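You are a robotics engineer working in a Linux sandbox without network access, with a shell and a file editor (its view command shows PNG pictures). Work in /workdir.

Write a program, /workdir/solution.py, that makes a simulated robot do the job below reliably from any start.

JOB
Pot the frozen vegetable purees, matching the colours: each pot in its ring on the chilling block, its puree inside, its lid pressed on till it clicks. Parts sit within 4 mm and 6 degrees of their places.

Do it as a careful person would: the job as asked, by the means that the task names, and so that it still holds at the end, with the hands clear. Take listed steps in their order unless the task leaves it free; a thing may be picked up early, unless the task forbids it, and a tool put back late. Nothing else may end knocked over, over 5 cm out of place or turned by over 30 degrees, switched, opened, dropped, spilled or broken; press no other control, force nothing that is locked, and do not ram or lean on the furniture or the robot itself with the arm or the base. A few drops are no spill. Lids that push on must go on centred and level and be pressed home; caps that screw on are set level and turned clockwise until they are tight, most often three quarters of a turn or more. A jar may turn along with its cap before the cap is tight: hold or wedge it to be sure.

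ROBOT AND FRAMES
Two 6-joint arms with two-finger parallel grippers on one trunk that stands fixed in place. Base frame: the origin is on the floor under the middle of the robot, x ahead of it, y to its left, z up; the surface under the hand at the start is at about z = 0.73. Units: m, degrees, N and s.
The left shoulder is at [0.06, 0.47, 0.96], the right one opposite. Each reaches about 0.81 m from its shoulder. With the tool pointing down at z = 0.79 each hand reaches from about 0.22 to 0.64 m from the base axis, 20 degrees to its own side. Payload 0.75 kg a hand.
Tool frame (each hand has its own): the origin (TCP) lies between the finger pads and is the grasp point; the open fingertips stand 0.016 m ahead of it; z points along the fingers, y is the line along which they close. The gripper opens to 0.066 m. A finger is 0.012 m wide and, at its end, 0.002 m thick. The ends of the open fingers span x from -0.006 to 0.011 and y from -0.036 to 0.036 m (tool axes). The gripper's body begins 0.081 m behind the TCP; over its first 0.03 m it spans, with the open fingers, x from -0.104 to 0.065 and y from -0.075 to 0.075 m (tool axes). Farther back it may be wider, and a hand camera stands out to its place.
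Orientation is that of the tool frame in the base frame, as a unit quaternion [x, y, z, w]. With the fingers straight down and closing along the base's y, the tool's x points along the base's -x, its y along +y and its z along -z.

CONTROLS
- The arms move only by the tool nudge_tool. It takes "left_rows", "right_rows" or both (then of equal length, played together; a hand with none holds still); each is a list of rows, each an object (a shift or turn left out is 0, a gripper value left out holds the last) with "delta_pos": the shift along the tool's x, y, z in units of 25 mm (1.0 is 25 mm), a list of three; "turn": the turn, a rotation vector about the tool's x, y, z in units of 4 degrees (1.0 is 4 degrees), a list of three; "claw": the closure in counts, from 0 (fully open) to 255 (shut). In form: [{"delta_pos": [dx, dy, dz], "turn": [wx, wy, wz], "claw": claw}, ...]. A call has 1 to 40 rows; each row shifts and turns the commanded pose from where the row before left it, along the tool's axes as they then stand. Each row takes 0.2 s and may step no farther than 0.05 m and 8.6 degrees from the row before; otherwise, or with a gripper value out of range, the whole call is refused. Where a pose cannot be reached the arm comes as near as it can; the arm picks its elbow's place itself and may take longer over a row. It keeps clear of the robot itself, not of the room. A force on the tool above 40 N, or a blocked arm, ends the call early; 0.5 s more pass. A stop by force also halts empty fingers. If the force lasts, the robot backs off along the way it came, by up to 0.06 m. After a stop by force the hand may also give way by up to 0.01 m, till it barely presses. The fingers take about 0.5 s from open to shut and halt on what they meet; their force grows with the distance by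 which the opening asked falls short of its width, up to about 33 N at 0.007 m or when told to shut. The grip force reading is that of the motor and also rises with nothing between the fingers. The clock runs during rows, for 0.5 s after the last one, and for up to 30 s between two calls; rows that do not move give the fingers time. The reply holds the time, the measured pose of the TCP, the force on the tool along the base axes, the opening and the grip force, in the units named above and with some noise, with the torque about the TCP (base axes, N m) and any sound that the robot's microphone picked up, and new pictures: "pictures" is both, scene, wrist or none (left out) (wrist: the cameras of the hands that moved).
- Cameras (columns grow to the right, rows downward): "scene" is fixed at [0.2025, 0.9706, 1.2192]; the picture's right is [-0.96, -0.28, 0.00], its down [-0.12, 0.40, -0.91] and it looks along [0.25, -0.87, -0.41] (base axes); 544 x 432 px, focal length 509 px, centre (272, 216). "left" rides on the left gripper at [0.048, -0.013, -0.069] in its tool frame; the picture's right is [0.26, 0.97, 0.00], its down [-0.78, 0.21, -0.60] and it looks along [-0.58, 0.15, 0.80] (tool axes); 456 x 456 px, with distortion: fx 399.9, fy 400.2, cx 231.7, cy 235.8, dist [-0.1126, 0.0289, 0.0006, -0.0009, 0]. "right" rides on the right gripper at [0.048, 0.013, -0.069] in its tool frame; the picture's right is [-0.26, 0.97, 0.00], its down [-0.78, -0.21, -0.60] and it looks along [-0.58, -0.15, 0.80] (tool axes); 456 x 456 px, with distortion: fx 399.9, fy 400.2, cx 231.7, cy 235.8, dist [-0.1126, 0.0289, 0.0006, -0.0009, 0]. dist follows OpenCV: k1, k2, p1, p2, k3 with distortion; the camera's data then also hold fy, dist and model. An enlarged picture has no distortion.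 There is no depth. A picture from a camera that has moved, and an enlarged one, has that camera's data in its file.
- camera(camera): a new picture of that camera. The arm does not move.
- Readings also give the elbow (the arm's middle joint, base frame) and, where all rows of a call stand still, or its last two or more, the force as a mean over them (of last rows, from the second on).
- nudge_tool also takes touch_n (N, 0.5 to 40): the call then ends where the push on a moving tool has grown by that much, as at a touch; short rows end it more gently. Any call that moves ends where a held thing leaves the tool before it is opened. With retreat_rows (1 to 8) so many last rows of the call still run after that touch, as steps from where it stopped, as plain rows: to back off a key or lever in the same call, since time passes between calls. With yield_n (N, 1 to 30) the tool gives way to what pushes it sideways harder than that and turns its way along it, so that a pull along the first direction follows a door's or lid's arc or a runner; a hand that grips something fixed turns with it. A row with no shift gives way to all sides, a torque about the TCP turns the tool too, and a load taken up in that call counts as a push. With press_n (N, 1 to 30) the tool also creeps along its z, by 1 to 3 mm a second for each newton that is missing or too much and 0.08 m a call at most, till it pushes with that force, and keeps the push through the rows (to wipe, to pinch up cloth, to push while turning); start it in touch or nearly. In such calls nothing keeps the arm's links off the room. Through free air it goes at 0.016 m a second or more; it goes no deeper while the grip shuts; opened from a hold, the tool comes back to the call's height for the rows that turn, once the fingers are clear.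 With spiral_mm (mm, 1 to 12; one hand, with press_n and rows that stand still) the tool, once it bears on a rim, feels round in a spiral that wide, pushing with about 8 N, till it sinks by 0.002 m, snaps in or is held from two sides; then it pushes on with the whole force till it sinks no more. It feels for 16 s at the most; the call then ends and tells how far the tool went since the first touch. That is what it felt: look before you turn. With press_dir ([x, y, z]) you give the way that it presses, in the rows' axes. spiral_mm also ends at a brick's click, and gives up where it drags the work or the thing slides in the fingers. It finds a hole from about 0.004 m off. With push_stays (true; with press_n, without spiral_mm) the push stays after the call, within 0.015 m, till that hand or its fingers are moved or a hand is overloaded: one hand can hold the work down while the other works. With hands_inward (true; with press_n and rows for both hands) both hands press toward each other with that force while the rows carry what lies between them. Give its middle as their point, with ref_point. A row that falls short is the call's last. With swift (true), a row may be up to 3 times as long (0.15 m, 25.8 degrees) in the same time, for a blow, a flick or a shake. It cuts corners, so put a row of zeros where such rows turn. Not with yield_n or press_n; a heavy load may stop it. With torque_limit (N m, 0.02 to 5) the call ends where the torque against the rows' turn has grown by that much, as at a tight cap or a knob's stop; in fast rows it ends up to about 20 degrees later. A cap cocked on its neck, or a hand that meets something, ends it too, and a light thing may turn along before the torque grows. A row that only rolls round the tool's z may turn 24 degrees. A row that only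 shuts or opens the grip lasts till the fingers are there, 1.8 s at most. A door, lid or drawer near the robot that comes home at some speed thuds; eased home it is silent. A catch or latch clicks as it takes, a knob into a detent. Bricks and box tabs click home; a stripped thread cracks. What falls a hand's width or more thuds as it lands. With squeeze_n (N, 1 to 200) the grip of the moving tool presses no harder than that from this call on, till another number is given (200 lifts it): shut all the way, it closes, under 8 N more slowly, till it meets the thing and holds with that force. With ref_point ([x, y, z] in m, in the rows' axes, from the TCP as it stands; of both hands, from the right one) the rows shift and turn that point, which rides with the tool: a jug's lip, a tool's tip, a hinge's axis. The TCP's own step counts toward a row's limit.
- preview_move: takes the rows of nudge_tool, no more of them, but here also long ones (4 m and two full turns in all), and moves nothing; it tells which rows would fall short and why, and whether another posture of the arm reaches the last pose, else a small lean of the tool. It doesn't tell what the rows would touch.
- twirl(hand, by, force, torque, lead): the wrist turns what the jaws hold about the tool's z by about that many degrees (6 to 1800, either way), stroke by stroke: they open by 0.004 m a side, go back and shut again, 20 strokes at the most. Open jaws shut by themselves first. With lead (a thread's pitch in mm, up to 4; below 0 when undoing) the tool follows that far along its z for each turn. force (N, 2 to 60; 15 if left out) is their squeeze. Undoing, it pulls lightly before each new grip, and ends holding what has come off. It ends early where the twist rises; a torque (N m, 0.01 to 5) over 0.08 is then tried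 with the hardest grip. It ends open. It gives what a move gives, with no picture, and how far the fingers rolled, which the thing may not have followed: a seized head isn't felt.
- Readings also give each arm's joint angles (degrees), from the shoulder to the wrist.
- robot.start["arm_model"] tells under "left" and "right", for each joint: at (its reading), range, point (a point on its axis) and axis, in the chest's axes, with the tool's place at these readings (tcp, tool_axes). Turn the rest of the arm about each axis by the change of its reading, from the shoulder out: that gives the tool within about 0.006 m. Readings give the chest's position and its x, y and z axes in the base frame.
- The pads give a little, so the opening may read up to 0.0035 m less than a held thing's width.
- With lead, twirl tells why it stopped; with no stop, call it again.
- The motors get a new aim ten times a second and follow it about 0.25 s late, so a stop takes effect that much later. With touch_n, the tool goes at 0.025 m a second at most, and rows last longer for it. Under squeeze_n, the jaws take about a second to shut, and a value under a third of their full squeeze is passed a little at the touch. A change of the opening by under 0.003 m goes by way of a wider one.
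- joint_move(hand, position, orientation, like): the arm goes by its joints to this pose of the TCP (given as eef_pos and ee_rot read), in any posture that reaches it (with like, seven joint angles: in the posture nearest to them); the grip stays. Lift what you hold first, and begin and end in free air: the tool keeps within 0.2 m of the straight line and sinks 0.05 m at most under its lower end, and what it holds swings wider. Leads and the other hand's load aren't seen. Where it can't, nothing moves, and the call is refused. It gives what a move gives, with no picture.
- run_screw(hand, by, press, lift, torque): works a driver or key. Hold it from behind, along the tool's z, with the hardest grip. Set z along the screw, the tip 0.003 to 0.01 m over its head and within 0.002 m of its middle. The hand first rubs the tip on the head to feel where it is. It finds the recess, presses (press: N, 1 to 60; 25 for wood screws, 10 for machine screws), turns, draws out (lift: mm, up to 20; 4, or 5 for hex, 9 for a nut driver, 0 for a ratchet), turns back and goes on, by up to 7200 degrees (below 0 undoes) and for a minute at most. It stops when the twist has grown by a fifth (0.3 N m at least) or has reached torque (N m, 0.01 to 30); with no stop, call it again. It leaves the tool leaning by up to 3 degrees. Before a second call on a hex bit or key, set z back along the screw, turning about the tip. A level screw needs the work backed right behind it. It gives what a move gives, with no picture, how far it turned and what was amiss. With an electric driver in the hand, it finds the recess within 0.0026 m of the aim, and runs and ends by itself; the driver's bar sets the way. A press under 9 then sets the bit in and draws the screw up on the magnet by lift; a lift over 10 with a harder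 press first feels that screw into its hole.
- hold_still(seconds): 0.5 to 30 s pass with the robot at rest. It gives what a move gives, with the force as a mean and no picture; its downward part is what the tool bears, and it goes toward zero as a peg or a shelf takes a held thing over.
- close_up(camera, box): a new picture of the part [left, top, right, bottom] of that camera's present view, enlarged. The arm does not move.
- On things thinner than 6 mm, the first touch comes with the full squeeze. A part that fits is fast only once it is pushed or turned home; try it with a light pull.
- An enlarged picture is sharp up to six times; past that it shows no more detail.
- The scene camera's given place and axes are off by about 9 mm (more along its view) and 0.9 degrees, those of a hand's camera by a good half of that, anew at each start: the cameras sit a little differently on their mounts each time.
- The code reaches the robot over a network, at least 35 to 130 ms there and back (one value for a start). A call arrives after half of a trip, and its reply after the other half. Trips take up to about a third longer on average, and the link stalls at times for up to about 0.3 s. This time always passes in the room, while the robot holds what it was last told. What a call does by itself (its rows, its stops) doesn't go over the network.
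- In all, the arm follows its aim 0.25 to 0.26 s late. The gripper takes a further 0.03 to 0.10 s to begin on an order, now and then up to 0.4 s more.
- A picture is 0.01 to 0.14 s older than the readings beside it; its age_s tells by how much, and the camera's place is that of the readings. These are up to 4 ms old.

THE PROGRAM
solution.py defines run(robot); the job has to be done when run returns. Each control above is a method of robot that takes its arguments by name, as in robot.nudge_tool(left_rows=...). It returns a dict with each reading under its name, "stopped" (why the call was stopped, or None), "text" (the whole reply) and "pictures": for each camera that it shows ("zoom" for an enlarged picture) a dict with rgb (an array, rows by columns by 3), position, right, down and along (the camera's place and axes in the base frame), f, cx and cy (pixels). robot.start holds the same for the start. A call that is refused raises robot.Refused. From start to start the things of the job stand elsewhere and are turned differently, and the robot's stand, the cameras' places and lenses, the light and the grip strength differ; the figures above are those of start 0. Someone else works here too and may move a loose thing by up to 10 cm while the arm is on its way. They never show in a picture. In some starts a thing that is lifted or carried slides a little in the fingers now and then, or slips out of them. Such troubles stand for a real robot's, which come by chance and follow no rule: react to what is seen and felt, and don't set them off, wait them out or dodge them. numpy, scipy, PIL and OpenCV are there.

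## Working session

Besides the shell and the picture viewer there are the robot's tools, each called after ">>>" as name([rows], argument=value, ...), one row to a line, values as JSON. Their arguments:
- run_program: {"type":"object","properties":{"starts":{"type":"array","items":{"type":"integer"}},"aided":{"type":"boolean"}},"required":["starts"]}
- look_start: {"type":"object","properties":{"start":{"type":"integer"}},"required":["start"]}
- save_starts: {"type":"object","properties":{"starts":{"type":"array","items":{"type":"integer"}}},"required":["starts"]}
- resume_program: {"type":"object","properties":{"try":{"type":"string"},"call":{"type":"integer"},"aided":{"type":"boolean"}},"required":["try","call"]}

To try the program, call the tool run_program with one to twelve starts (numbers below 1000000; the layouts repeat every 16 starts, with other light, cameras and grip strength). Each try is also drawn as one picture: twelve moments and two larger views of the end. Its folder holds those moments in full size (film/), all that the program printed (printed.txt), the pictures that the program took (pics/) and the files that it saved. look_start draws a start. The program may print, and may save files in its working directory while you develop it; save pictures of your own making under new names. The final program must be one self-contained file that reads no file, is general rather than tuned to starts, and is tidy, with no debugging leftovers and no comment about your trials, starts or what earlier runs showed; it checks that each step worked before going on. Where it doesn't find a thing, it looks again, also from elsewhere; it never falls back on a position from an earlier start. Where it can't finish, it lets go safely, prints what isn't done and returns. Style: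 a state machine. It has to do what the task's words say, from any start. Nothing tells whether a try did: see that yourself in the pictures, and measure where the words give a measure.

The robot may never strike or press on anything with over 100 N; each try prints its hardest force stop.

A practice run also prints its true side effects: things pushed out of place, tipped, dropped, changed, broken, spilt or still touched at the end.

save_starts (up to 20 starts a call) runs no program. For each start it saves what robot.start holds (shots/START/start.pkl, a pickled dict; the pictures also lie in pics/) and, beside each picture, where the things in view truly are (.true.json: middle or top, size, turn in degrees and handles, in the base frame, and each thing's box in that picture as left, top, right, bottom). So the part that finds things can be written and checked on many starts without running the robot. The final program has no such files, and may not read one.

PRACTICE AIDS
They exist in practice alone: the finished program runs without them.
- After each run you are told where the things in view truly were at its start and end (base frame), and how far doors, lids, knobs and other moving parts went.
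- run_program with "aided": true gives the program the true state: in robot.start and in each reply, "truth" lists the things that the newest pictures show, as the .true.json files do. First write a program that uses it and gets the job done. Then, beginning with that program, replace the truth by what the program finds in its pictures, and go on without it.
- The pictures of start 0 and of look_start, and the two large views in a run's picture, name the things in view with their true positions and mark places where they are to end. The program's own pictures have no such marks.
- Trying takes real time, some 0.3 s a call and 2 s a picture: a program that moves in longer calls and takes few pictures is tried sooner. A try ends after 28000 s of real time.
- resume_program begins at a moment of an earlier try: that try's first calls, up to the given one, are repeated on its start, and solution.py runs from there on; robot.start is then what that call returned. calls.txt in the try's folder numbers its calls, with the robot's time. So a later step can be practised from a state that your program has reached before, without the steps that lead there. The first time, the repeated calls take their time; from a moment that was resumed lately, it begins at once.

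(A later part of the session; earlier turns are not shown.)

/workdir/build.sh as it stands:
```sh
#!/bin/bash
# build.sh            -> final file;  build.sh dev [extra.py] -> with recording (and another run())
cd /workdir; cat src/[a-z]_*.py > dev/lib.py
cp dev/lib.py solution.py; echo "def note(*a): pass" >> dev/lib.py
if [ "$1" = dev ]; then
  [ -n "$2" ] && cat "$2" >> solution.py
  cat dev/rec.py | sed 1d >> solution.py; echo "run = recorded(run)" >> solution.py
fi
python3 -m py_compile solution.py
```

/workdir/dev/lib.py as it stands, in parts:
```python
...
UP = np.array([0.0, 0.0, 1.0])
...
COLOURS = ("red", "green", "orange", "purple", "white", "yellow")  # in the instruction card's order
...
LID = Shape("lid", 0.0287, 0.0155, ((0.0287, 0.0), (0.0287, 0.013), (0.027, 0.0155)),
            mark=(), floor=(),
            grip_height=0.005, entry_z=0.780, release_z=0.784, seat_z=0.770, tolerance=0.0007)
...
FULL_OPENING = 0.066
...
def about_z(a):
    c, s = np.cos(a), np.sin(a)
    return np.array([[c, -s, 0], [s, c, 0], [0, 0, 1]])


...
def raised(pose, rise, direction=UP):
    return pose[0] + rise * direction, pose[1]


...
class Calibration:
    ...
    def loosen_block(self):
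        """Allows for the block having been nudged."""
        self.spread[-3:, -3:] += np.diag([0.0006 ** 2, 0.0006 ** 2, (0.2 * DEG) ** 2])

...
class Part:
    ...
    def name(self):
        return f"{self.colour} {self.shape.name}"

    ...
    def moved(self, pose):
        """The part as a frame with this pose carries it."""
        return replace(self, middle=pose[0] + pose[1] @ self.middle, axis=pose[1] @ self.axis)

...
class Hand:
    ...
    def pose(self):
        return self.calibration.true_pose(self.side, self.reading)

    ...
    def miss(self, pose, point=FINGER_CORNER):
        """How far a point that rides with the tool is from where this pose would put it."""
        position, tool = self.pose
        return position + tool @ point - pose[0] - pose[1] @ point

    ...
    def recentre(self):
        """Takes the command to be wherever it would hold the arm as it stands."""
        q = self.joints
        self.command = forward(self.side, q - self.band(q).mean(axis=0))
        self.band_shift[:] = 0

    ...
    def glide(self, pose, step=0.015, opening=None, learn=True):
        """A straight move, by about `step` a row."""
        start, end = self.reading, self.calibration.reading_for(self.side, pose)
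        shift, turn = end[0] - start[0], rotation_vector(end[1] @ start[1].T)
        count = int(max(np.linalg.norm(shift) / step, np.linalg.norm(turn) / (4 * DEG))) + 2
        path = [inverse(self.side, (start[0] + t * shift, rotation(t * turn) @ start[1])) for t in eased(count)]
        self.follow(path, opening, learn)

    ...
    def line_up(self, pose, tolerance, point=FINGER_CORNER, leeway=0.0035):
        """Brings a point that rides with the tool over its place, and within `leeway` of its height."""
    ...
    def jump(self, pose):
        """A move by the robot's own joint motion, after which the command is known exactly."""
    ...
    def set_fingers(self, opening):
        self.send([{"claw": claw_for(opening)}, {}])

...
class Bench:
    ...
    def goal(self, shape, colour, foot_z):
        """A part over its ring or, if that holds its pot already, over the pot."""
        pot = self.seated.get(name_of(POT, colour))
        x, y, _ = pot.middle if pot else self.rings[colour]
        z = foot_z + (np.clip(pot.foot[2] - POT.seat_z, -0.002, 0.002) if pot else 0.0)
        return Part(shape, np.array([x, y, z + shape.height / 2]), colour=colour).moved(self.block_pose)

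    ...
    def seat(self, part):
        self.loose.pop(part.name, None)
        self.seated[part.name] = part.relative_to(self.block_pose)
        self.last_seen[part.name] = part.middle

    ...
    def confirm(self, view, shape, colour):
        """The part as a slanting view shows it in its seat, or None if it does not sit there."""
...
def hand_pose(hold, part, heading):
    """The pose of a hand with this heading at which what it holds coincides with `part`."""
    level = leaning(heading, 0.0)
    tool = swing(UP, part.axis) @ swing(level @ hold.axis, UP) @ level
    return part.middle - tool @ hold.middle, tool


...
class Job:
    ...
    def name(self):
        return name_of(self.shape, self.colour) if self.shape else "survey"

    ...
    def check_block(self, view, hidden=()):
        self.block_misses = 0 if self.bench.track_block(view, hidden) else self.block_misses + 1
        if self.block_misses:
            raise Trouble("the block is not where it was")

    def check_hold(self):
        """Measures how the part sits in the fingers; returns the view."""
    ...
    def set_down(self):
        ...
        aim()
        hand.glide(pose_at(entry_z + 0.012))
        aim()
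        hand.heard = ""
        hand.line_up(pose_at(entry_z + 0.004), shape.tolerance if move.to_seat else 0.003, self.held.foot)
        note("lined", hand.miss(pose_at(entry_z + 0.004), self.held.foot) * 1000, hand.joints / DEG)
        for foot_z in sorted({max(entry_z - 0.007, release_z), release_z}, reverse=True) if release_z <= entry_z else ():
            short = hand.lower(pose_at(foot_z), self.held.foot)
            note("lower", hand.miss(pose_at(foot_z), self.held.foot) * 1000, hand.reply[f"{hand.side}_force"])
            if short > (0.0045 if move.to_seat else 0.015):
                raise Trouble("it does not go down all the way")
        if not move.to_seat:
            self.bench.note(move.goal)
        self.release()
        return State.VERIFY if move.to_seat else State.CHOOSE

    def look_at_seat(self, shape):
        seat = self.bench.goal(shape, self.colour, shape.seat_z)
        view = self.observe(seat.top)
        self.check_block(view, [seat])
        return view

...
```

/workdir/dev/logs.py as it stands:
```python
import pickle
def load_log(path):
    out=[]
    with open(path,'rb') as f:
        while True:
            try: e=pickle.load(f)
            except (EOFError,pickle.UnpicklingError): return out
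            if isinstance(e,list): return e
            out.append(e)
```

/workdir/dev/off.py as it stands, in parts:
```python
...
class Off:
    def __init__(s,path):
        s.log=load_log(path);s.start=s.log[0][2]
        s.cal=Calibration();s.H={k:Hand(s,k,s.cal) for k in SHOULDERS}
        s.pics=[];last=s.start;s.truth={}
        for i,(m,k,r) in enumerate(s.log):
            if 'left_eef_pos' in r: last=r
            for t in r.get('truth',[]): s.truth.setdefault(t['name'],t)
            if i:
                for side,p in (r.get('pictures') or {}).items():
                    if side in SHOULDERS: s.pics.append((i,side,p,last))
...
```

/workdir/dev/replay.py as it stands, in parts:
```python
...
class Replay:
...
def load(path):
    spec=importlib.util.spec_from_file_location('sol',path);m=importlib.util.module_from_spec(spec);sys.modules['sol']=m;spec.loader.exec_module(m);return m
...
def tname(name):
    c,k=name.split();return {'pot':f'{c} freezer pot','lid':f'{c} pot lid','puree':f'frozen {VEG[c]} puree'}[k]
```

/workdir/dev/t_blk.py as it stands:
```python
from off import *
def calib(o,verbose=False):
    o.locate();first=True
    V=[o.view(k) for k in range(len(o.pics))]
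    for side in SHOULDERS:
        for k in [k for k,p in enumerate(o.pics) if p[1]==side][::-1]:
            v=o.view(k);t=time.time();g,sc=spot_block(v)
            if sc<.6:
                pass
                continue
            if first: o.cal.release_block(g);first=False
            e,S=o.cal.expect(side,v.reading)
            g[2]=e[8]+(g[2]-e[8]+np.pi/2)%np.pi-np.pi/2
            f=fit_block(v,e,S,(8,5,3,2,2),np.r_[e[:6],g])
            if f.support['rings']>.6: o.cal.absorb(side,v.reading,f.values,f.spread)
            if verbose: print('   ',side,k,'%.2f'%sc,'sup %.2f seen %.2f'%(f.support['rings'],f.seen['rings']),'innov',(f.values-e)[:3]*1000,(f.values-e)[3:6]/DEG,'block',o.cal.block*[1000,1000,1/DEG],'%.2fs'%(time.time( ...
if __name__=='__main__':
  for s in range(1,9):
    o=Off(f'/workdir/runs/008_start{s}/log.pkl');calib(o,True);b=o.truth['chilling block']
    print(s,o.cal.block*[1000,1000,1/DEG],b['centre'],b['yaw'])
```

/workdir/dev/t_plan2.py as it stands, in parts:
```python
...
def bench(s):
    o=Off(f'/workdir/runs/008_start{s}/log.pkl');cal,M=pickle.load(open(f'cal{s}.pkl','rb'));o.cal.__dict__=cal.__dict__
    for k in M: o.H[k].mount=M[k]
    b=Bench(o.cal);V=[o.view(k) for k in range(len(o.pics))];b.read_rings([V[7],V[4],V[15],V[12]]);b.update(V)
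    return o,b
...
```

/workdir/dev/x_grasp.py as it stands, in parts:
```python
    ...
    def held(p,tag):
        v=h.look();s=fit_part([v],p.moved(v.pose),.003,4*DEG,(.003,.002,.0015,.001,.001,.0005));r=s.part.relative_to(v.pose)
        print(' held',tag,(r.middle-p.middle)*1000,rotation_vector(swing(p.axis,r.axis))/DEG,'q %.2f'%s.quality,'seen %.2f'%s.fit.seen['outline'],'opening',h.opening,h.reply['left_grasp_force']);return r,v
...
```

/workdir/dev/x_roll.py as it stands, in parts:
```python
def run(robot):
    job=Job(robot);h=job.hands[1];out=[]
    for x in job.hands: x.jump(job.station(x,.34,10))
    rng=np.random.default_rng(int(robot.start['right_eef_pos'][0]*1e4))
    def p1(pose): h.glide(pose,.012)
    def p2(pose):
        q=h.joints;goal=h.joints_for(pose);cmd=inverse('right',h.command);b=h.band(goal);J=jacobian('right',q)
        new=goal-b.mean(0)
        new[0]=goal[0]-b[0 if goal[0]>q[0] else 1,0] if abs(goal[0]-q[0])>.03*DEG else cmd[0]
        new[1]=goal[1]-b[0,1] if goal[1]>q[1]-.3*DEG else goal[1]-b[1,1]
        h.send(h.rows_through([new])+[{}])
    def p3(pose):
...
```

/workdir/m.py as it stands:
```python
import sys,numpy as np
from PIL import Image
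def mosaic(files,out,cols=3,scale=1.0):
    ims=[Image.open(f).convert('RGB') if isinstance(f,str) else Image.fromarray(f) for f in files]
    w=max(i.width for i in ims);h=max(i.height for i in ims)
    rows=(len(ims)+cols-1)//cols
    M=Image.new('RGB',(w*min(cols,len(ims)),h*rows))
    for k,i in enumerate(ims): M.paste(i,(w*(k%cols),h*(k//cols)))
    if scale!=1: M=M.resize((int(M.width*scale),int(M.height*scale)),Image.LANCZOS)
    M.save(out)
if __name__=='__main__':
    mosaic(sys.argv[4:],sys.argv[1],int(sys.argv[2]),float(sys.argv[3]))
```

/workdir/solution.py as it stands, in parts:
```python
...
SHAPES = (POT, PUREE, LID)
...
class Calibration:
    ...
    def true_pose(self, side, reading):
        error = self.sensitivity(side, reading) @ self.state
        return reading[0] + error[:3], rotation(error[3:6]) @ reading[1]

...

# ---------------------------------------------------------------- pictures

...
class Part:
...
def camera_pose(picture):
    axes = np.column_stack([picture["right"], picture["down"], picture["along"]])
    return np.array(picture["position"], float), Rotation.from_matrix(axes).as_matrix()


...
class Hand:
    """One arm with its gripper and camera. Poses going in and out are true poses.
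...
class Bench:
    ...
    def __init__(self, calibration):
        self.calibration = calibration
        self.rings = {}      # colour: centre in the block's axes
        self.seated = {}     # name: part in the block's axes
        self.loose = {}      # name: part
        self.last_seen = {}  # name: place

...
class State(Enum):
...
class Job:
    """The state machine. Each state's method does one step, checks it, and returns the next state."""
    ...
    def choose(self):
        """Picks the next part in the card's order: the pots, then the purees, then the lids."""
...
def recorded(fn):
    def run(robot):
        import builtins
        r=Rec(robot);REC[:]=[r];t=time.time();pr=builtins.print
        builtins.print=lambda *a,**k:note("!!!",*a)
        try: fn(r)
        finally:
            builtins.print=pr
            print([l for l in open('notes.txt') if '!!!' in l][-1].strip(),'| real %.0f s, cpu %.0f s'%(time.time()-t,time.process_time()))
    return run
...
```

View /workdir/v/inv.png

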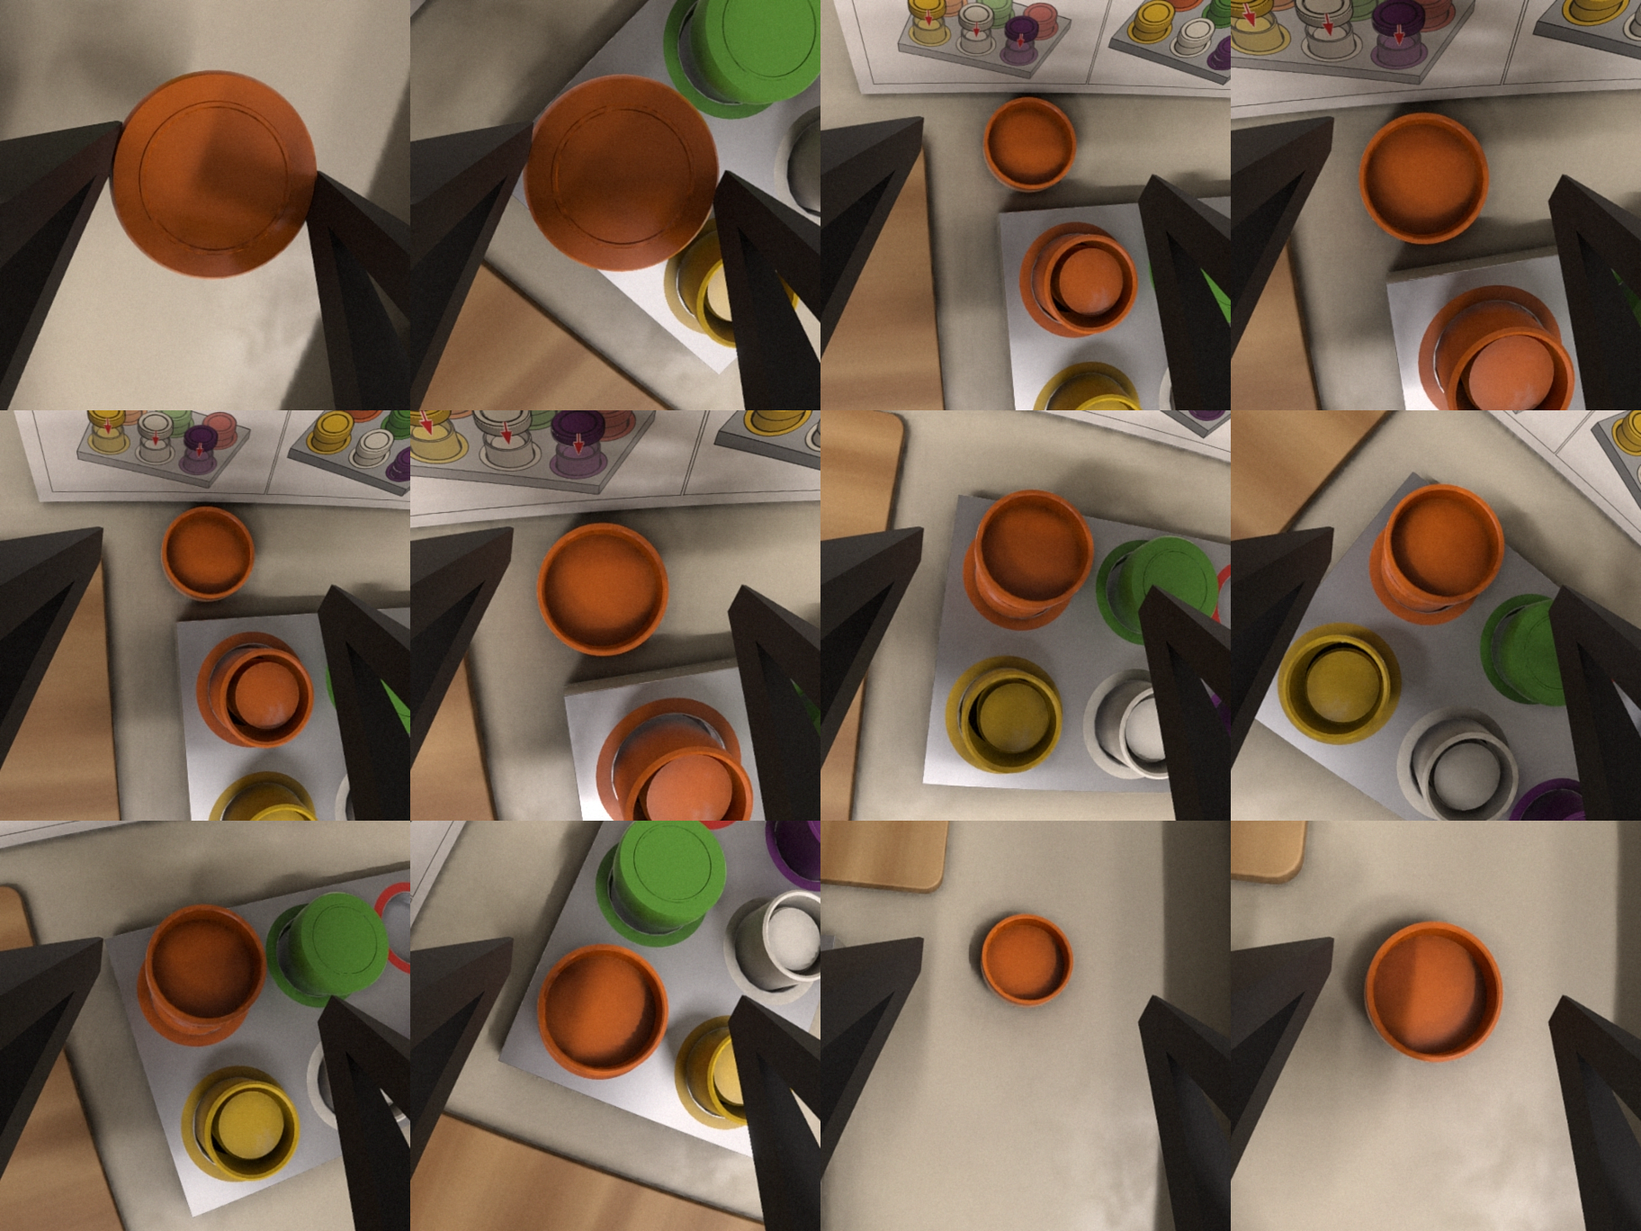

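```bash
cd /workdir; mkdir -p snaps; cat > dev/rec.py <<'E'
"""development only: records every call of a try"""
import pickle, traceback, time, glob, os
class Rec:
    def __init__(s,robot):
        s._r=robot;s.start=robot.start;s.Refused=robot.Refused;s.n=-1;s.file=open('log.pkl','wb');s.add('start',{},robot.start)
    def add(s,*e): s.n+=1;s.last=e[2];pickle.dump(e,s.file);s.file.flush()
    def __getattr__(s,name):
        f=getattr(s._r,name)
        def g(**k):
            try: r=f(**k)
            except s.Refused as e: s.add(name,k,str(e));raise
            s.add(name,k,r);return r
        return g
def plain(job):
    P=lambda p:(p.shape.name,p.middle,p.axis,p.colour);b=job.bench
    return dict(cal=(job.calibration.state,job.calibration.spread),rings=b.rings,last_seen=dict(b.last_seen),
        seated={k:P(p) for k,p in b.seated.items()},loose={k:P(p) for k,p in b.loose.items()},hand=job.hand and job.hand.side,
        hands={h.side:(h.mount,h.command,h.band_shift.copy(),{k:v for k,v in h.reply.items() if k not in('pictures','truth')}) for h in job.hands})
def restore(robot):
    """the Job as it was at the moment from which this try is resumed"""
    for f in sorted(glob.glob('/workdir/snaps/*.pkl'),reverse=True):
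        run=os.path.basename(f)[:-4]
        for n,(t,pos,d) in pickle.load(open(f,'rb')).items():
            if abs(t-robot.start['time'])<0.3 and np.allclose(pos,np.r_[robot.start['left_eef_pos'],robot.start['right_eef_pos']],atol=0.0015): break
        else: continue
        break
    else: raise SystemExit('no snapshot at %r'%({k:robot.start.get(k) for k in ('time','left_eef_pos','right_eef_pos')},))
    note('resumed',run,n);now=robot.start;robot.start=d['start'];job=Job(robot);robot.start=now
    S={s.name:s for s in SHAPES};P=lambda p:Part(S[p[0]],*p[1:]);b=job.bench
    job.calibration.state,job.calibration.spread=d['cal'];b.rings,b.last_seen=d['rings'],d['last_seen']
    b.seated={k:P(p) for k,p in d['seated'].items()};b.loose={k:P(p) for k,p in d['loose'].items()}
    for h in job.hands:
        h.mount,h.command,h.band_shift,h.reply=d['hands'][h.side]
        if h.side==d['hand']: job.hand=h
    job.survey=lambda:State.CHOOSE
    return job
def keep(job,store,n,reply,start):
    if isinstance(reply,dict) and 'time' in reply:
        store[n]=(reply['time'],np.r_[reply['left_eef_pos'],reply['right_eef_pos']],dict(plain(job),start=start))
def recorded(fn):
    def run(robot):
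        import builtins
        r=Rec(robot);REC[:]=[r];t=time.time();pr=builtins.print
        builtins.print=lambda *a,**k:note("!!!",*a)
        store={};choose=Job.choose;name=os.path.basename(os.getcwd());start=[robot.start]
        def kept(job):
            keep(job,store,r.n,r.last,start[0]);pickle.dump(store,open('/workdir/snaps/%s.pkl'%name,'wb'));return choose(job)
        if robot.start['time']<1: Job.choose=kept
        try: fn(r) if robot.start['time']<1 else restore(r).run()
        except Exception: note('!!! crash',traceback.format_exc());raise
        finally:
            builtins.print=pr
            print(([l for l in open('notes.txt') if '!!!' in l] or [''])[-1].strip(),'| real %.0f s, cpu %.0f s, calls %d'%(time.time()-t,time.process_time(),r.n))
    return run
def note(*a):
    f=lambda x:(np.array2string(x,precision=3 if np.abs(x).max(initial=0)<1 else 1,suppress_small=True,max_line_width=200).replace('\n','') if isinstance(x,np.ndarray) else '%.2f'%x if isinstance(x,float) else str(x))
    open('notes.txt','a').write('[%d] '%REC[0].n+' '.join(map(f,a))+'\n')
REC=[]
E
cat > dev/snap.py <<'E'
from replay import *
import rec;rec.np=np
run=sys.argv[1];stop=int(sys.argv[2])
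log=load_log(f'/workdir/runs/{run}/log.pkl');m=load(f'/workdir/runs/{run}/solution.py');m.print=m.note=lambda *a,**k:None
r=Replay(log,stop);job=m.Job(r);store={};choose=m.Job.choose
def kept(job):
    rec.keep(job,store,r.i,log[r.i][2],log[0][2]);s=choose(job);print(r.i,job.name,end='; ');return s
m.Job.choose=kept
try: job.run()
except End as e: print(e)
pickle.dump(store,open(f'/workdir/snaps/{run}.pkl','wb'))
E
cd dev; (python3 snap.py 014_start8 500 & python3 snap.py 014_start7 500; wait); python3 - <<'E'
from logs import load_log
log=load_log('/workdir/runs/014_start8/log.pkl');print(log[427][0],[k for k in log[427][2]]);print(log[427][2]['text'][:600])
E
ls -la ../snaps
```

```text
100 red pot; 125 green pot; 131 green pot; 136 green pot; 140 green pot; 162 orange pot; 188 purple pot; 211 white pot; 235 yellow pot; 277 red puree; 299 green puree; 324 orange puree; 347 purple puree; 370 white puree; 397 yellow puree; 427 red lid; 451 green lid; 455 green lid; 465 green lid; 494 orange lid; 500 orange lid; end at 500
160 red pot; 183 green pot; 207 orange pot; 231 purple pot; 254 white pot; 278 yellow pot; 300 red puree; 324 green puree; 348 orange puree; 367 orange puree; 391 purple puree; 413 white puree; 441 yellow puree; 467 red lid; 497 red lid; end at 500
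camera ['stopped', 'text', 'taken', 'truth', 'pictures']
taken
total 3972
drwxr-xr-x  2 agent agent    4096 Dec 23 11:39 .
drwxr-xr-x 11 agent agent    4096 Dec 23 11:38 ..
-rw-r--r--  1 agent agent 2010740 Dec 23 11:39 014_start7.pkl
-rw-r--r--  1 agent agent 2045598 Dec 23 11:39 014_start8.pkl
```

```bash
cd /workdir; python3 - <<'E'
s=open('dev/rec.py').read()
s=s.replace("""def keep(job,store,n,reply,start):
    if isinstance(reply,dict) and 'time' in reply:
        store[n]=(reply['time'],np.r_[reply['left_eef_pos'],reply['right_eef_pos']],dict(plain(job),start=start))""",
"""def keep(job,store,n,start):
    reply=max((h.reply for h in job.hands),key=lambda r:r['time'])
    store[n]=(reply['time'],np.r_[reply['left_eef_pos'],reply['right_eef_pos']],dict(plain(job),start=start))""")
s=s.replace("keep(job,store,r.n,r.last,start[0])","keep(job,store,r.n,start[0])").replace("s.last=e[2];","")
s=s.replace("abs(t-robot.start['time'])<0.3","abs(t-robot.start['time'])<2.5")
open('dev/rec.py','w').write(s)
s=open('dev/snap.py').read().replace("r.i,log[r.i][2],log[0][2]","r.i,log[0][2]");open('dev/snap.py','w').write(s)
E
cd dev; (python3 snap.py 014_start8 430 & python3 snap.py 014_start7 470; wait); cd ..
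cat > dev/x_lid.py <<'E'

OFFS=[(0,0),(0.002,0),(-0.002,0),(0,0.002),(0.0015,-0.0015),(-0.003,0.001)]
old_set_down=Job.set_down
def tr(reply,name):
    c,k=name.split();n={'pot':f'{c} freezer pot','lid':f'{c} pot lid'}[k]
    return [(t['centre'],t['tilt']) for t in reply.get('truth',[]) if t['name']==n]
def set_down(self):
    hand,shape,move=self.hand,self.shape,self.move
    if shape is not LID or not move.to_seat: return old_set_down(self)
    off=about_z(move.heading)@np.r_[OFFS[COLOURS.index(self.colour)],0]
    def pose_at(z): return raised(hand_pose(self.held,self.bench.goal(shape,self.colour,z),move.heading),1.0,off)
    def aim():
        view=self.check_hold();self.check_block(view,[self.held.moved(view.pose)])
    R=about_z(move.heading).T
    self.calibration.loosen_block();aim();hand.glide(pose_at(.792));aim();hand.heard=""
    hand.line_up(pose_at(.784),.001,self.held.foot)
    note("lined",R@off*1000,R@hand.miss(pose_at(.78),self.held.foot)*1000,hand.reply[f"{hand.side}_force"])
    t0=hand.reply['time']
    hand.reply=self.robot.nudge_tool(**{f"{hand.side}_rows":[{},{}]},press_n=14,spiral_mm=5,press_dir=(hand.pose[1].T@-UP).tolist(),pictures='wrist')
    hand.heard+=str(hand.reply.get('heard',''))
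    note("spiral",R@(hand.miss(pose_at(.78),self.held.foot)+off)*1000,hand.reply[f"{hand.side}_force"],hand.heard,hand.reply['time']-t0,hand.reply['stopped'],'|',hand.reply['text'].split('\n')[0],tr(hand.reply,self.name),tr(hand.reply,self.colour+' pot'))
    self.held=None;hand.set_fingers(FULL_OPENING);hand.recentre();hand.glide(raised(hand.pose,.06),learn=False);hand.jump(raised(hand.pose,.01))
    view=self.look_at_seat(LID);part=self.bench.confirm(view,LID,self.colour)
    self.bench.seat(self.bench.goal(LID,self.colour,LID.seat_z))
    return State.CHOOSE
Job.set_down=set_down
Job.inspect=lambda self:State.DONE
E
./build.sh dev dev/x_lid.py; sed -n 424,428p runs/014_start8/calls.txt; sed -n 464,468p runs/014_start7/calls.txt
```

```text
100 red pot; 125 green pot; 131 green pot; 136 green pot; 140 green pot; 162 orange pot; 188 purple pot; 211 white pot; 235 yellow pot; 277 red puree; 299 green puree; 324 orange puree; 347 purple puree; 370 white puree; 397 yellow puree; 427 red lid; end at 430
160 red pot; 183 green pot; 207 orange pot; 231 purple pot; 254 white pot; 278 yellow pot; 300 red puree; 324 green puree; 348 orange puree; 367 orange puree; 391 purple puree; 413 white puree; 441 yellow puree; 467 red lid; end at 470
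424 751.7 s nudge_tool
425 753.6 s nudge_tool
426 756.3 s nudge_tool
427 756.3 s camera
428 760.0 s nudge_tool
464 809.5 s nudge_tool
465 811.2 s nudge_tool
466 813.7 s nudge_tool
467 813.8 s camera
468 823.6 s nudge_tool
```

>>> resume_program(try="014_start8", call=426, aided=true)

```text
start 8: the program ran to its end; ended at 1147 s after 193 calls; force stops 0; side effects: none; picture: runs/015_start8/film.png
truly, at the start (base frame, m): chilling block middle [0.448, -0.003, 0.74], turned 99.0 degrees; orange freezer pot middle [0.376, 0.389, 0.758], turned 96.0 degrees; frozen carrot puree middle [0.647, -0.374, 0.754], turned -7.0 degrees; green freezer pot middle [0.693, 0.361, 0.756], turned 158.0 degrees; frozen pea puree middle [0.45, -0.332, 0.754], turned 21.0 degrees; red freezer pot middle [0.421, 0.507, 0.752], turned -140.0 degrees; frozen tomato puree middle [0.319, 0.224, 0.745], turned -73.0 degrees; yellow freezer pot middle [0.775, 0.436, 0.752], turned -67.0 degrees; frozen pumpkin puree middle [0.601, 0.519, 0.745], turned 92.0 degrees; white freezer pot middle [0.523, 0.509, 0.752], turned -9.0 degrees; frozen potato puree middle [0.29, -0.154, 0.745], turned -156.0 degrees; purple freezer pot middle [0.518, 0.41, 0.761], turned 109.0 degrees; frozen beetroot puree middle [0.61, 0.287, 0.754], turned 29.0 degrees; orange pot lid middle [0.547, -0.354, 0.747], turned 81.0 degrees; green pot lid middle [0.612, -0.024, 0.738], turned 58.0 degrees; red pot lid middle [0.612, 0.111, 0.738], turned -107.0 degrees
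truly, at the end (base frame, m): chilling block middle [0.448, -0.003, 0.74], turned 99.0 degrees; orange freezer pot middle [0.419, -0.089, 0.758], turned 177.0 degrees; frozen carrot puree middle [0.419, -0.089, 0.755], turned 46.0 degrees; green freezer pot middle [0.408, -0.01, 0.758], turned 114.0 degrees; red freezer pot middle [0.393, 0.07, 0.758], turned 175.0 degrees; white freezer pot middle [0.489, 0.002, 0.758], turned -62.0 degrees; purple freezer pot middle [0.477, 0.084, 0.758], turned 71.0 degrees; orange pot lid middle [0.419, -0.089, 0.776], turned 110.0 degrees; green pot lid middle [0.408, -0.01, 0.776], turned 96.0 degrees; red pot lid middle [0.393, 0.07, 0.776], turned -164.0 degrees; white pot lid middle [0.491, 0.012, 0.783], turned -78.0 degrees; purple pot lid middle [0.477, 0.084, 0.776], turned 117.0 degrees; beech board middle [0.53, 0.305, 0.734], turned -90.0 degrees; beech board middle [0.53, -0.305, 0.734], turned -90.0 degrees
[193] !!! All six pots are filled and their lids have clicked. | real 379 s, cpu 26 s, calls 193
```

```bash
cd /workdir; grep -v "  block\|  hold\|steps" runs/015_start8/notes.txt | cut -c1-420; cd dev; python3 - <<'E'
from logs import load_log
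log=load_log('/workdir/runs/015_start8/log.pkl')
for m,k,r in log:
    if 'spiral_mm' in k: print(r['text'][:900]);print([x for x in r if 'left' not in x and 'right' not in x]);break
E
```

```text
[0] resumed 014_start8 427
[2] plan red lid [0.609 0.116 0.736] [ 0.  -0.3  1.2] tilt 0.00 left 0.64 lean 26.00 -54.77 True
[4]   hover [-0.   0.9  2.2] 0.88
[7]   down [0.2 1.2 1.8] [ -28.8   60.5   53.6  -19.    41.7 -145.1]
[15] lined [0. 0. 0.] [0.1 0.2 5.1] [-0.9, 1.0, 1.2]
[16] spiral [  3.9   2.4 -12.4] [3.0, -0.8, 2.8] snap 3.20 stopped in row 2 (left hand): it sank and bears again, or is held from two sides; the commanded pose is now the measured one | time: 779.6 [([0.393, 0.07, 0.776], 0)] [([0.393, 0.07, 0.758], 0)]
[21] confirm red lid [ 1.  -2.1 -2.2] 8.28 0.85
[23] !!! green lid, approach: it is not where it was
[40] plan green lid [ 0.61  -0.018  0.737] [ -1.8  -7.6 -18.7] tilt 4.62 right 9.92 lean 34.00 55.38 True
[42]   hover [-0.381  0.147 -0.255] 0.97
[45]   down [ 0.6 -1.   0.9] [ 35.1  69.2  41.5  20.8  34.7 146.4]
[53] lined [2. 0. 0.] [ 0.7 -0.6  4.2] [-4.6, -3.7, 0.3]
[54] spiral [ -1.2   0.1 -13.9] [-1.8, -0.3, 2.1] snap 16.20 stopped in row 2 (right hand): it sank and bears again, or is held from two sides; the commanded pose is now the measured one | time: 870.0 [([0.408, -0.01, 0.776], 0)] [([0.408, -0.01, 0.758], 0)]
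[59] confirm green lid [ 1.1 -1.4 -0.8] 0.05 0.91
[63] !!! orange lid, approach: it is not where it was
[107] plan orange lid [ 0.548 -0.348  0.746] [ 9.5  0.5 -5.8] tilt 0.00 right 0.43 lean 22.00 76.01 True
[110]   hover [-0.4  0.1  1.1] 0.88
[112]   down [ 1.9 -1.2  2.2] [ 4.3 41.7 88.7 29.9 46.7 88.1]
[120] lined [-2.  0.  0.] [-0.2 -0.3  4.9] [0.3, -0.1, 1.3]
[121] spiral [  0.9  -1.1 -13.8] [-0.8, -1.3, 3.2] snap 3.80 stopped in row 2 (right hand): it sank and bears again, or is held from two sides; the commanded pose is now the measured one | time: 1005.6 [([0.419, -0.088, 0.776], 2)] [([0.419, -0.089, 0.759], 2)]
[126] confirm orange lid [ 0.939 -0.216  0.153] 0.06 0.81
[128] plan purple lid [ 0.625 -0.221  0.746] [-1.3 -0.4  1.6] tilt 0.00 right 1.26 lean 34.00 45.80 True
[130]   hover [-0.414 -0.018 -0.762] 0.93
[134]   down [-0.9  1.1  0. ] [ 17.9  50.2  77.4  37.1  26.6 122.6]
[142] lined [0. 2. 0.] [0.6 0.4 5.1] [-0.6, -2.1, 2.3]
[143] spiral [ -0.3  -0.5 -14. ] [-0.5, -0.5, 1.8] snap 12.60 stopped in row 2 (right hand): it sank and bears again, or is held from two sides; the commanded pose is now the measured one | time: 1045.8 [] [([0.477, 0.084, 0.758], 0)]
[148] confirm purple lid [ 0.  -2.4 -0.2] 0.10 0.86
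[150] plan white lid [ 0.372 -0.398  0.744] [ 0.927 -0.554  0.164] tilt 9.66 right 0.43 lean 30.00 175.06 True
[152]   hover [-1.2 -0.2  1. ] 0.88
[155]   down [ 2.6 -0.3  0.7] [  7.7  31.6 110.6   7.9  58.    7.3]
[163] lined [ 1.5 -1.5  0. ] [ 0.3 -0.8  6.5] [-5.7, -5.1, 1.2]
[164] spiral [ 9.3 -1.3 -9.5] [-2.8, -0.8, 2.3]  17.20 stopped in row 2 (right hand): it sank and bears again, or is held from two sides; the commanded pose is now the measured one | time: 1094.4 [] [([0.489, 0.002, 0.758], 0)]
[169] confirm white lid [2.  5.6 4.1] 13.45 0.63
[171] plan yellow lid [ 0.604 -0.494  0.736] [ 0.2  2.3 -0.4] tilt 0.00 right 0.47 lean 22.00 29.48 True
[173]   hover [-0.36   0.108 -0.529] 0.97
[176]   down [ 1.6 -0.   1.8] [ -8.4  44.5  86.2  24.5  34.6 123.9]
[185] lined [-3.  1.  0.] [-0.9  0.1  4.1] [0.2, -0.7, 2.6]
[186] spiral [  1.7  -1.8 -13.6] [0.1, -0.5, 3.0] snap 3.90 stopped in row 2 (right hand): it sank and bears again, or is held from two sides; the commanded pose is now the measured one | time: 1128.1 [] [([0.503, -0.076, 0.758], 0)]
[191] confirm yellow lid [ 2.  -0.4 -2.7] 6.61 0.89
[193] !!! All six pots are filled and their lids have clicked.
time: 779.6
left_eef_pos: [0.3985, 0.0763, 0.7935]
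left_ee_rot: [-0.562, 0.789, -0.147, -0.198]
left_force: [3.0, -0.8, 2.8]
left_mean force: [-1.88, 2.31, 6.84]
left_wrist_torque: [0.16, 0.1, -0.02]
left_opening: 0.0558
left_grasp_force: 23.8
left_joint angles: [39.5, 40.0, 0.0, 87.4, 37.0, 47.7, 86.1]
left_elbow: [0.2441, 0.318, 1.151]
right_eef_pos: [0.386, -0.5457, 1.0612]
right_ee_rot: [0.918, -0.267, 0.28, 0.083]
right_force: [0.2, 0.3, -1.2]
right_mean force: [0.51, 0.09, 0.0]
right_wrist_torque: [0.01, 0.01, -0.02]
right_opening: 0.0656
right_grasp_force: 0.0
right_joint angles: [-3.7, -23.7, 0.0, 119.8, -19.4, 54.9, -144.3]
right_elbow: [-0.0059, -0.4659, 1.259]
left joints allow a turn about the tool's z of: [260.0, -90.0]
the left tool went since the first touch: [0.0005, -0.0022, -0.0125]
chest position: [-0.0, -0.0001, 0.9601]
chest axes: [[1.0, 0.0, 0.0001], [0.0, 1.0, -0.0
['stopped', 'text', 'time', 'chest position', 'chest axes', 'heard', 'truth', 'pictures']
```

```bash
cd /workdir; cat > /tmp/a.py <<'E'
import sys;sys.path.insert(0,'/workdir/dev');sys.path.insert(0,'/workdir')
from logs import load_log
from m import mosaic
log=load_log('runs/015_start8/log.pkl')
ims=[]
for i in (23,63,67,107,12,51,118,140,161,183,150,169):
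    for j in range(i,i+3):
        if log[j][0]=='camera':
            p=list(log[j][2]['pictures'].values())[0];ims.append(p['rgb']);print(j,end=' ');break
mosaic(ims[:12],'v/a.png',4,0.9)
E
python3 /tmp/a.py
```

```text
23 63 67 107 12 52 119 141 162 183 150 169 
```

View /workdir/v/a.png

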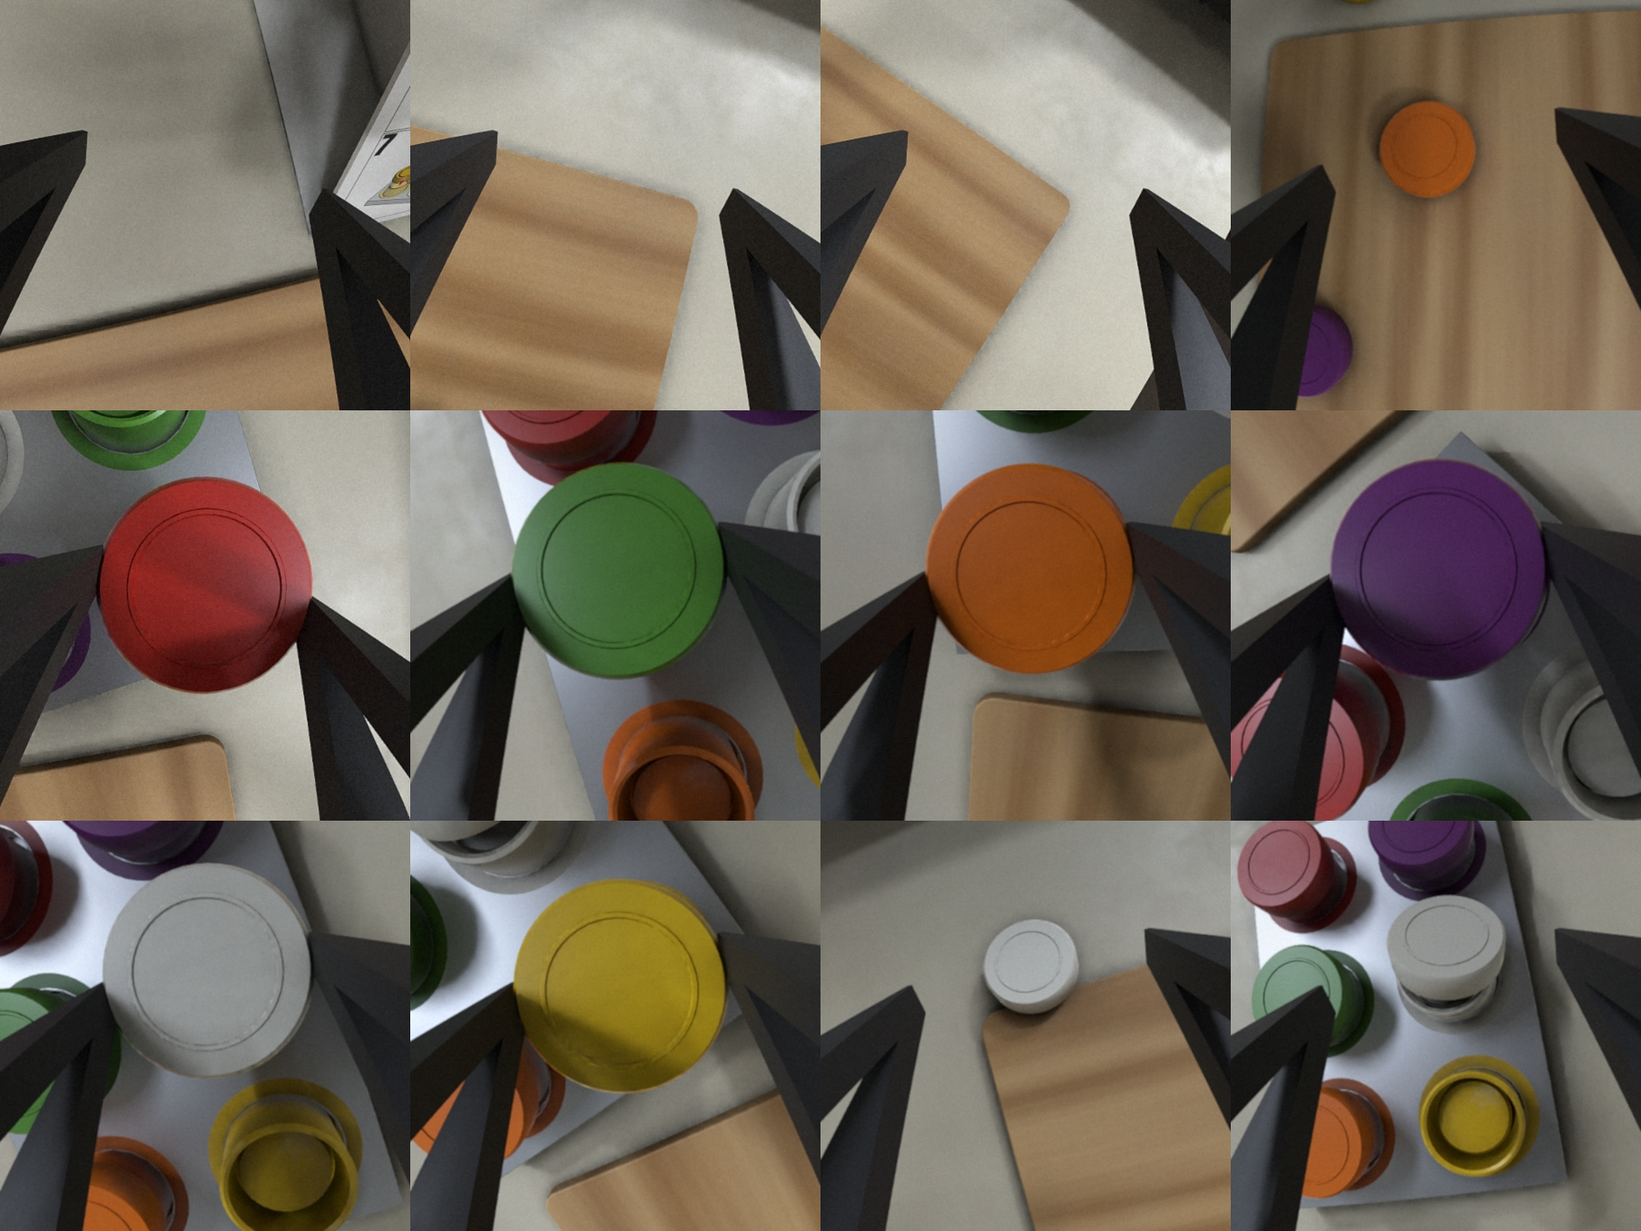

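```bash
cd /workdir/dev; cat t_parts.py | head -50; cat t_surv.py; python3 - <<'E'
import pickle,numpy as np
np.set_printoptions(precision=3,suppress=True)
s=pickle.load(open('../snaps/014_start8.pkl','rb'))
for n,(t,p,d) in s.items(): print(n,[ (k,d['loose'][k][1]) for k in ('green lid','orange lid') if k in d['loose']])
E
```

```text
from t_blk import *
rows=[]
for s in range(1,9):
    o=Off(f'/workdir/runs/008_start{s}/log.pkl');calib(o);T=true_parts(o,s);t=time.time();S=[]
    for k in range(len(o.pics)):
        v=o.view(k)
        for g in spot_parts(v): g.k=k;S.append(g)
    print(s,len(T),len(S),'%.1fs'%(time.time()-t))
    for g in S:
        p=min(T,key=lambda p:flat_distance(p.middle,g.part.middle));d=flat_distance(p.middle,g.part.middle)
        rows.append((s,g.k,g.part.shape.name,p.name if d<.02 else None,p.t,g.part.middle,(g.part.middle-p.middle)*1000,g.part.tilt/DEG,g.quality,g.fit.support,g.fit.seen,g.tint,g.costs,g.score))
    for p in T:
        best=[r for r in rows if r[0]==s and r[3]==p.name]
        good=max([r for r in best if r[2]==p.shape.name],key=lambda r:r[8],default=None);bad=max([r for r in best if r[2]!=p.shape.name],key=lambda r:r[8],default=None)
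        if not good or good[13]<.45 or abs(good[7]-p.t)>5 or good[8]<.8 or (bad and bad[2]!="puree" and bad[8]>good[8]-.1) or COLOURS[good[12].argmin()]!=p.colour: print('  ',p.name,p.t,good and ('v%d q %.2f m %.2f tilt %.0f sc %.2f'%(good[1],good[8],good[9].get("marks",0),good[7],good[13]),good[6],np.round(good[11],2)),bad and (bad[2],'v%d q %.2f m %.2f'%(bad[1],bad[8],bad[9].get('marks',0))))
pickle.dump(rows,open('rows.pkl','wb'))
from t_blk import *
for s in range(1,9):
    o=Off(f'/workdir/runs/008_start{s}/log.pkl');o.locate();b=Bench(o.cal);t=time.time()
    ok=[k for k in list(range(8))[::-1]+list(range(8,16))[::-1] if b.find_block(o.view(k))]
    V=[o.view(k) for k in range(len(o.pics))];b.read_rings([V[k] for k in ok]);t1=time.time()
    seen=b.update(V);T=true_parts(o,s)
    print(s,ok,len(seen),'%.1f %.1f'%(t1-t,time.time()-t1),[(c[0],tuple(np.sign(r[:2]).astype(int).tolist())) for c,r in b.rings.items()])
    for p in T:
        g=b.loose.get(p.name)
        if g is None or flat_distance(g.middle,p.middle)>.015: print('    ',p.name,p.middle,p.t,g and ((g.middle-p.middle)*1000,round(g.tilt/DEG)))
    print('    missing',[name_of(sh,c) for sh in SHAPES for c in COLOURS if name_of(sh,c) not in seen])
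100 [('green lid', array([ 0.612, -0.018,  0.735])), ('orange lid', array([ 0.546, -0.348,  0.741]))]
125 [('green lid', array([ 0.612, -0.018,  0.735])), ('orange lid', array([ 0.546, -0.348,  0.741]))]
131 [('green lid', array([0.695, 0.355, 0.733])), ('orange lid', array([ 0.546, -0.348,  0.741]))]
136 [('green lid', array([0.766, 0.29 , 0.738])), ('orange lid', array([ 0.546, -0.348,  0.741]))]
140 [('green lid', array([0.765, 0.287, 0.739])), ('orange lid', array([ 0.546, -0.348,  0.741]))]
162 [('green lid', array([0.765, 0.287, 0.739])), ('orange lid', array([ 0.546, -0.348,  0.741]))]
188 [('green lid', array([0.765, 0.287, 0.739])), ('orange lid', array([0.363, 0.387, 0.749]))]
211 [('green lid', array([0.765, 0.287, 0.739])), ('orange lid', array([0.363, 0.387, 0.749]))]
235 [('green lid', array([0.765, 0.287, 0.739])), ('orange lid', array([0.363, 0.387, 0.749]))]
277 [('green lid', array([0.765, 0.287, 0.739])), ('orange lid', array([0.363, 0.387, 0.749]))]
299 [('green lid', array([0.765, 0.287, 0.739])), ('orange lid', array([0.363, 0.387, 0.749]))]
324 [('green lid', array([0.765, 0.287, 0.739])), ('orange lid', array([0.363, 0.387, 0.749]))]
347 [('green lid', array([0.765, 0.287, 0.739])), ('orange lid', array([0.363, 0.387, 0.749]))]
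370 [('green lid', array([0.765, 0.287, 0.739])), ('orange lid', array([0.363, 0.387, 0.749]))]
397 [('green lid', array([0.765, 0.287, 0.739])), ('orange lid', array([0.363, 0.387, 0.749]))]
427 [('green lid', array([0.765, 0.287, 0.739])), ('orange lid', array([0.363, 0.387, 0.749]))]
```

```bash
cd /workdir/dev; cat > dump.py <<'E'
"""dump.py RUN : calibrated views with truth -> /workdir/views/RUN.pkl"""
from replay import *
import os
run=sys.argv[1]
log=load_log(f'/workdir/runs/{run}/log.pkl');m=load(f'/workdir/runs/{run}/solution.py');m.print=m.note=lambda *a,**k:None
r=Replay(log);job=m.Job(r);meta={};pend=[]
picture=m.Hand.picture
def pic(h):
    flush();p=picture(h);pend.append((r.i,h,p,h.opening,job.name,job.held and (job.held.middle,job.held.axis),sys._getframe(2).f_code.co_name+'/'+sys._getframe(3).f_code.co_name));return p
def flush(force=False):
    if job.shape is None and not force: return
    for i,h,p,op,name,held,why in pend:
        eye,axes=m.camera_pose(p);tool=axes@h.given_mount[1].T;reading=eye-tool@h.given_mount[0],tool
        meta[i]=dict(side=h.side,mount=h.mount,reading=reading,pose=job.calibration.true_pose(h.side,reading),opening=op,name=name,held=held,why=why,
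                     block=job.calibration.block.copy(),rings=dict(job.bench.rings),truth=log[i][2].get('truth',[]),pic=p)
    pend.clear()
m.Hand.picture=pic
try: job.run()
except End as e: print(e)
flush(True);os.makedirs('/workdir/views',exist_ok=True)
pickle.dump(meta,open(f'/workdir/views/{run}.pkl','wb'));print(run,len(meta))
E
time (for r in 014_start0 014_start4; do python3 dump.py $r; done & for r in 014_start7 014_start8; do python3 dump.py $r; done; wait); df -h /workdir | tail -1; du -sh ../runs ../views
```

```text
014_start0 343
014_start7 340
014_start8 190
014_start4 218
/dev/vda        252G  3.7G   78G   5% /
1.6G	../runs
653M	../views
real	5m58.755s
user	11m8.124s
sys	0m5.443s
```

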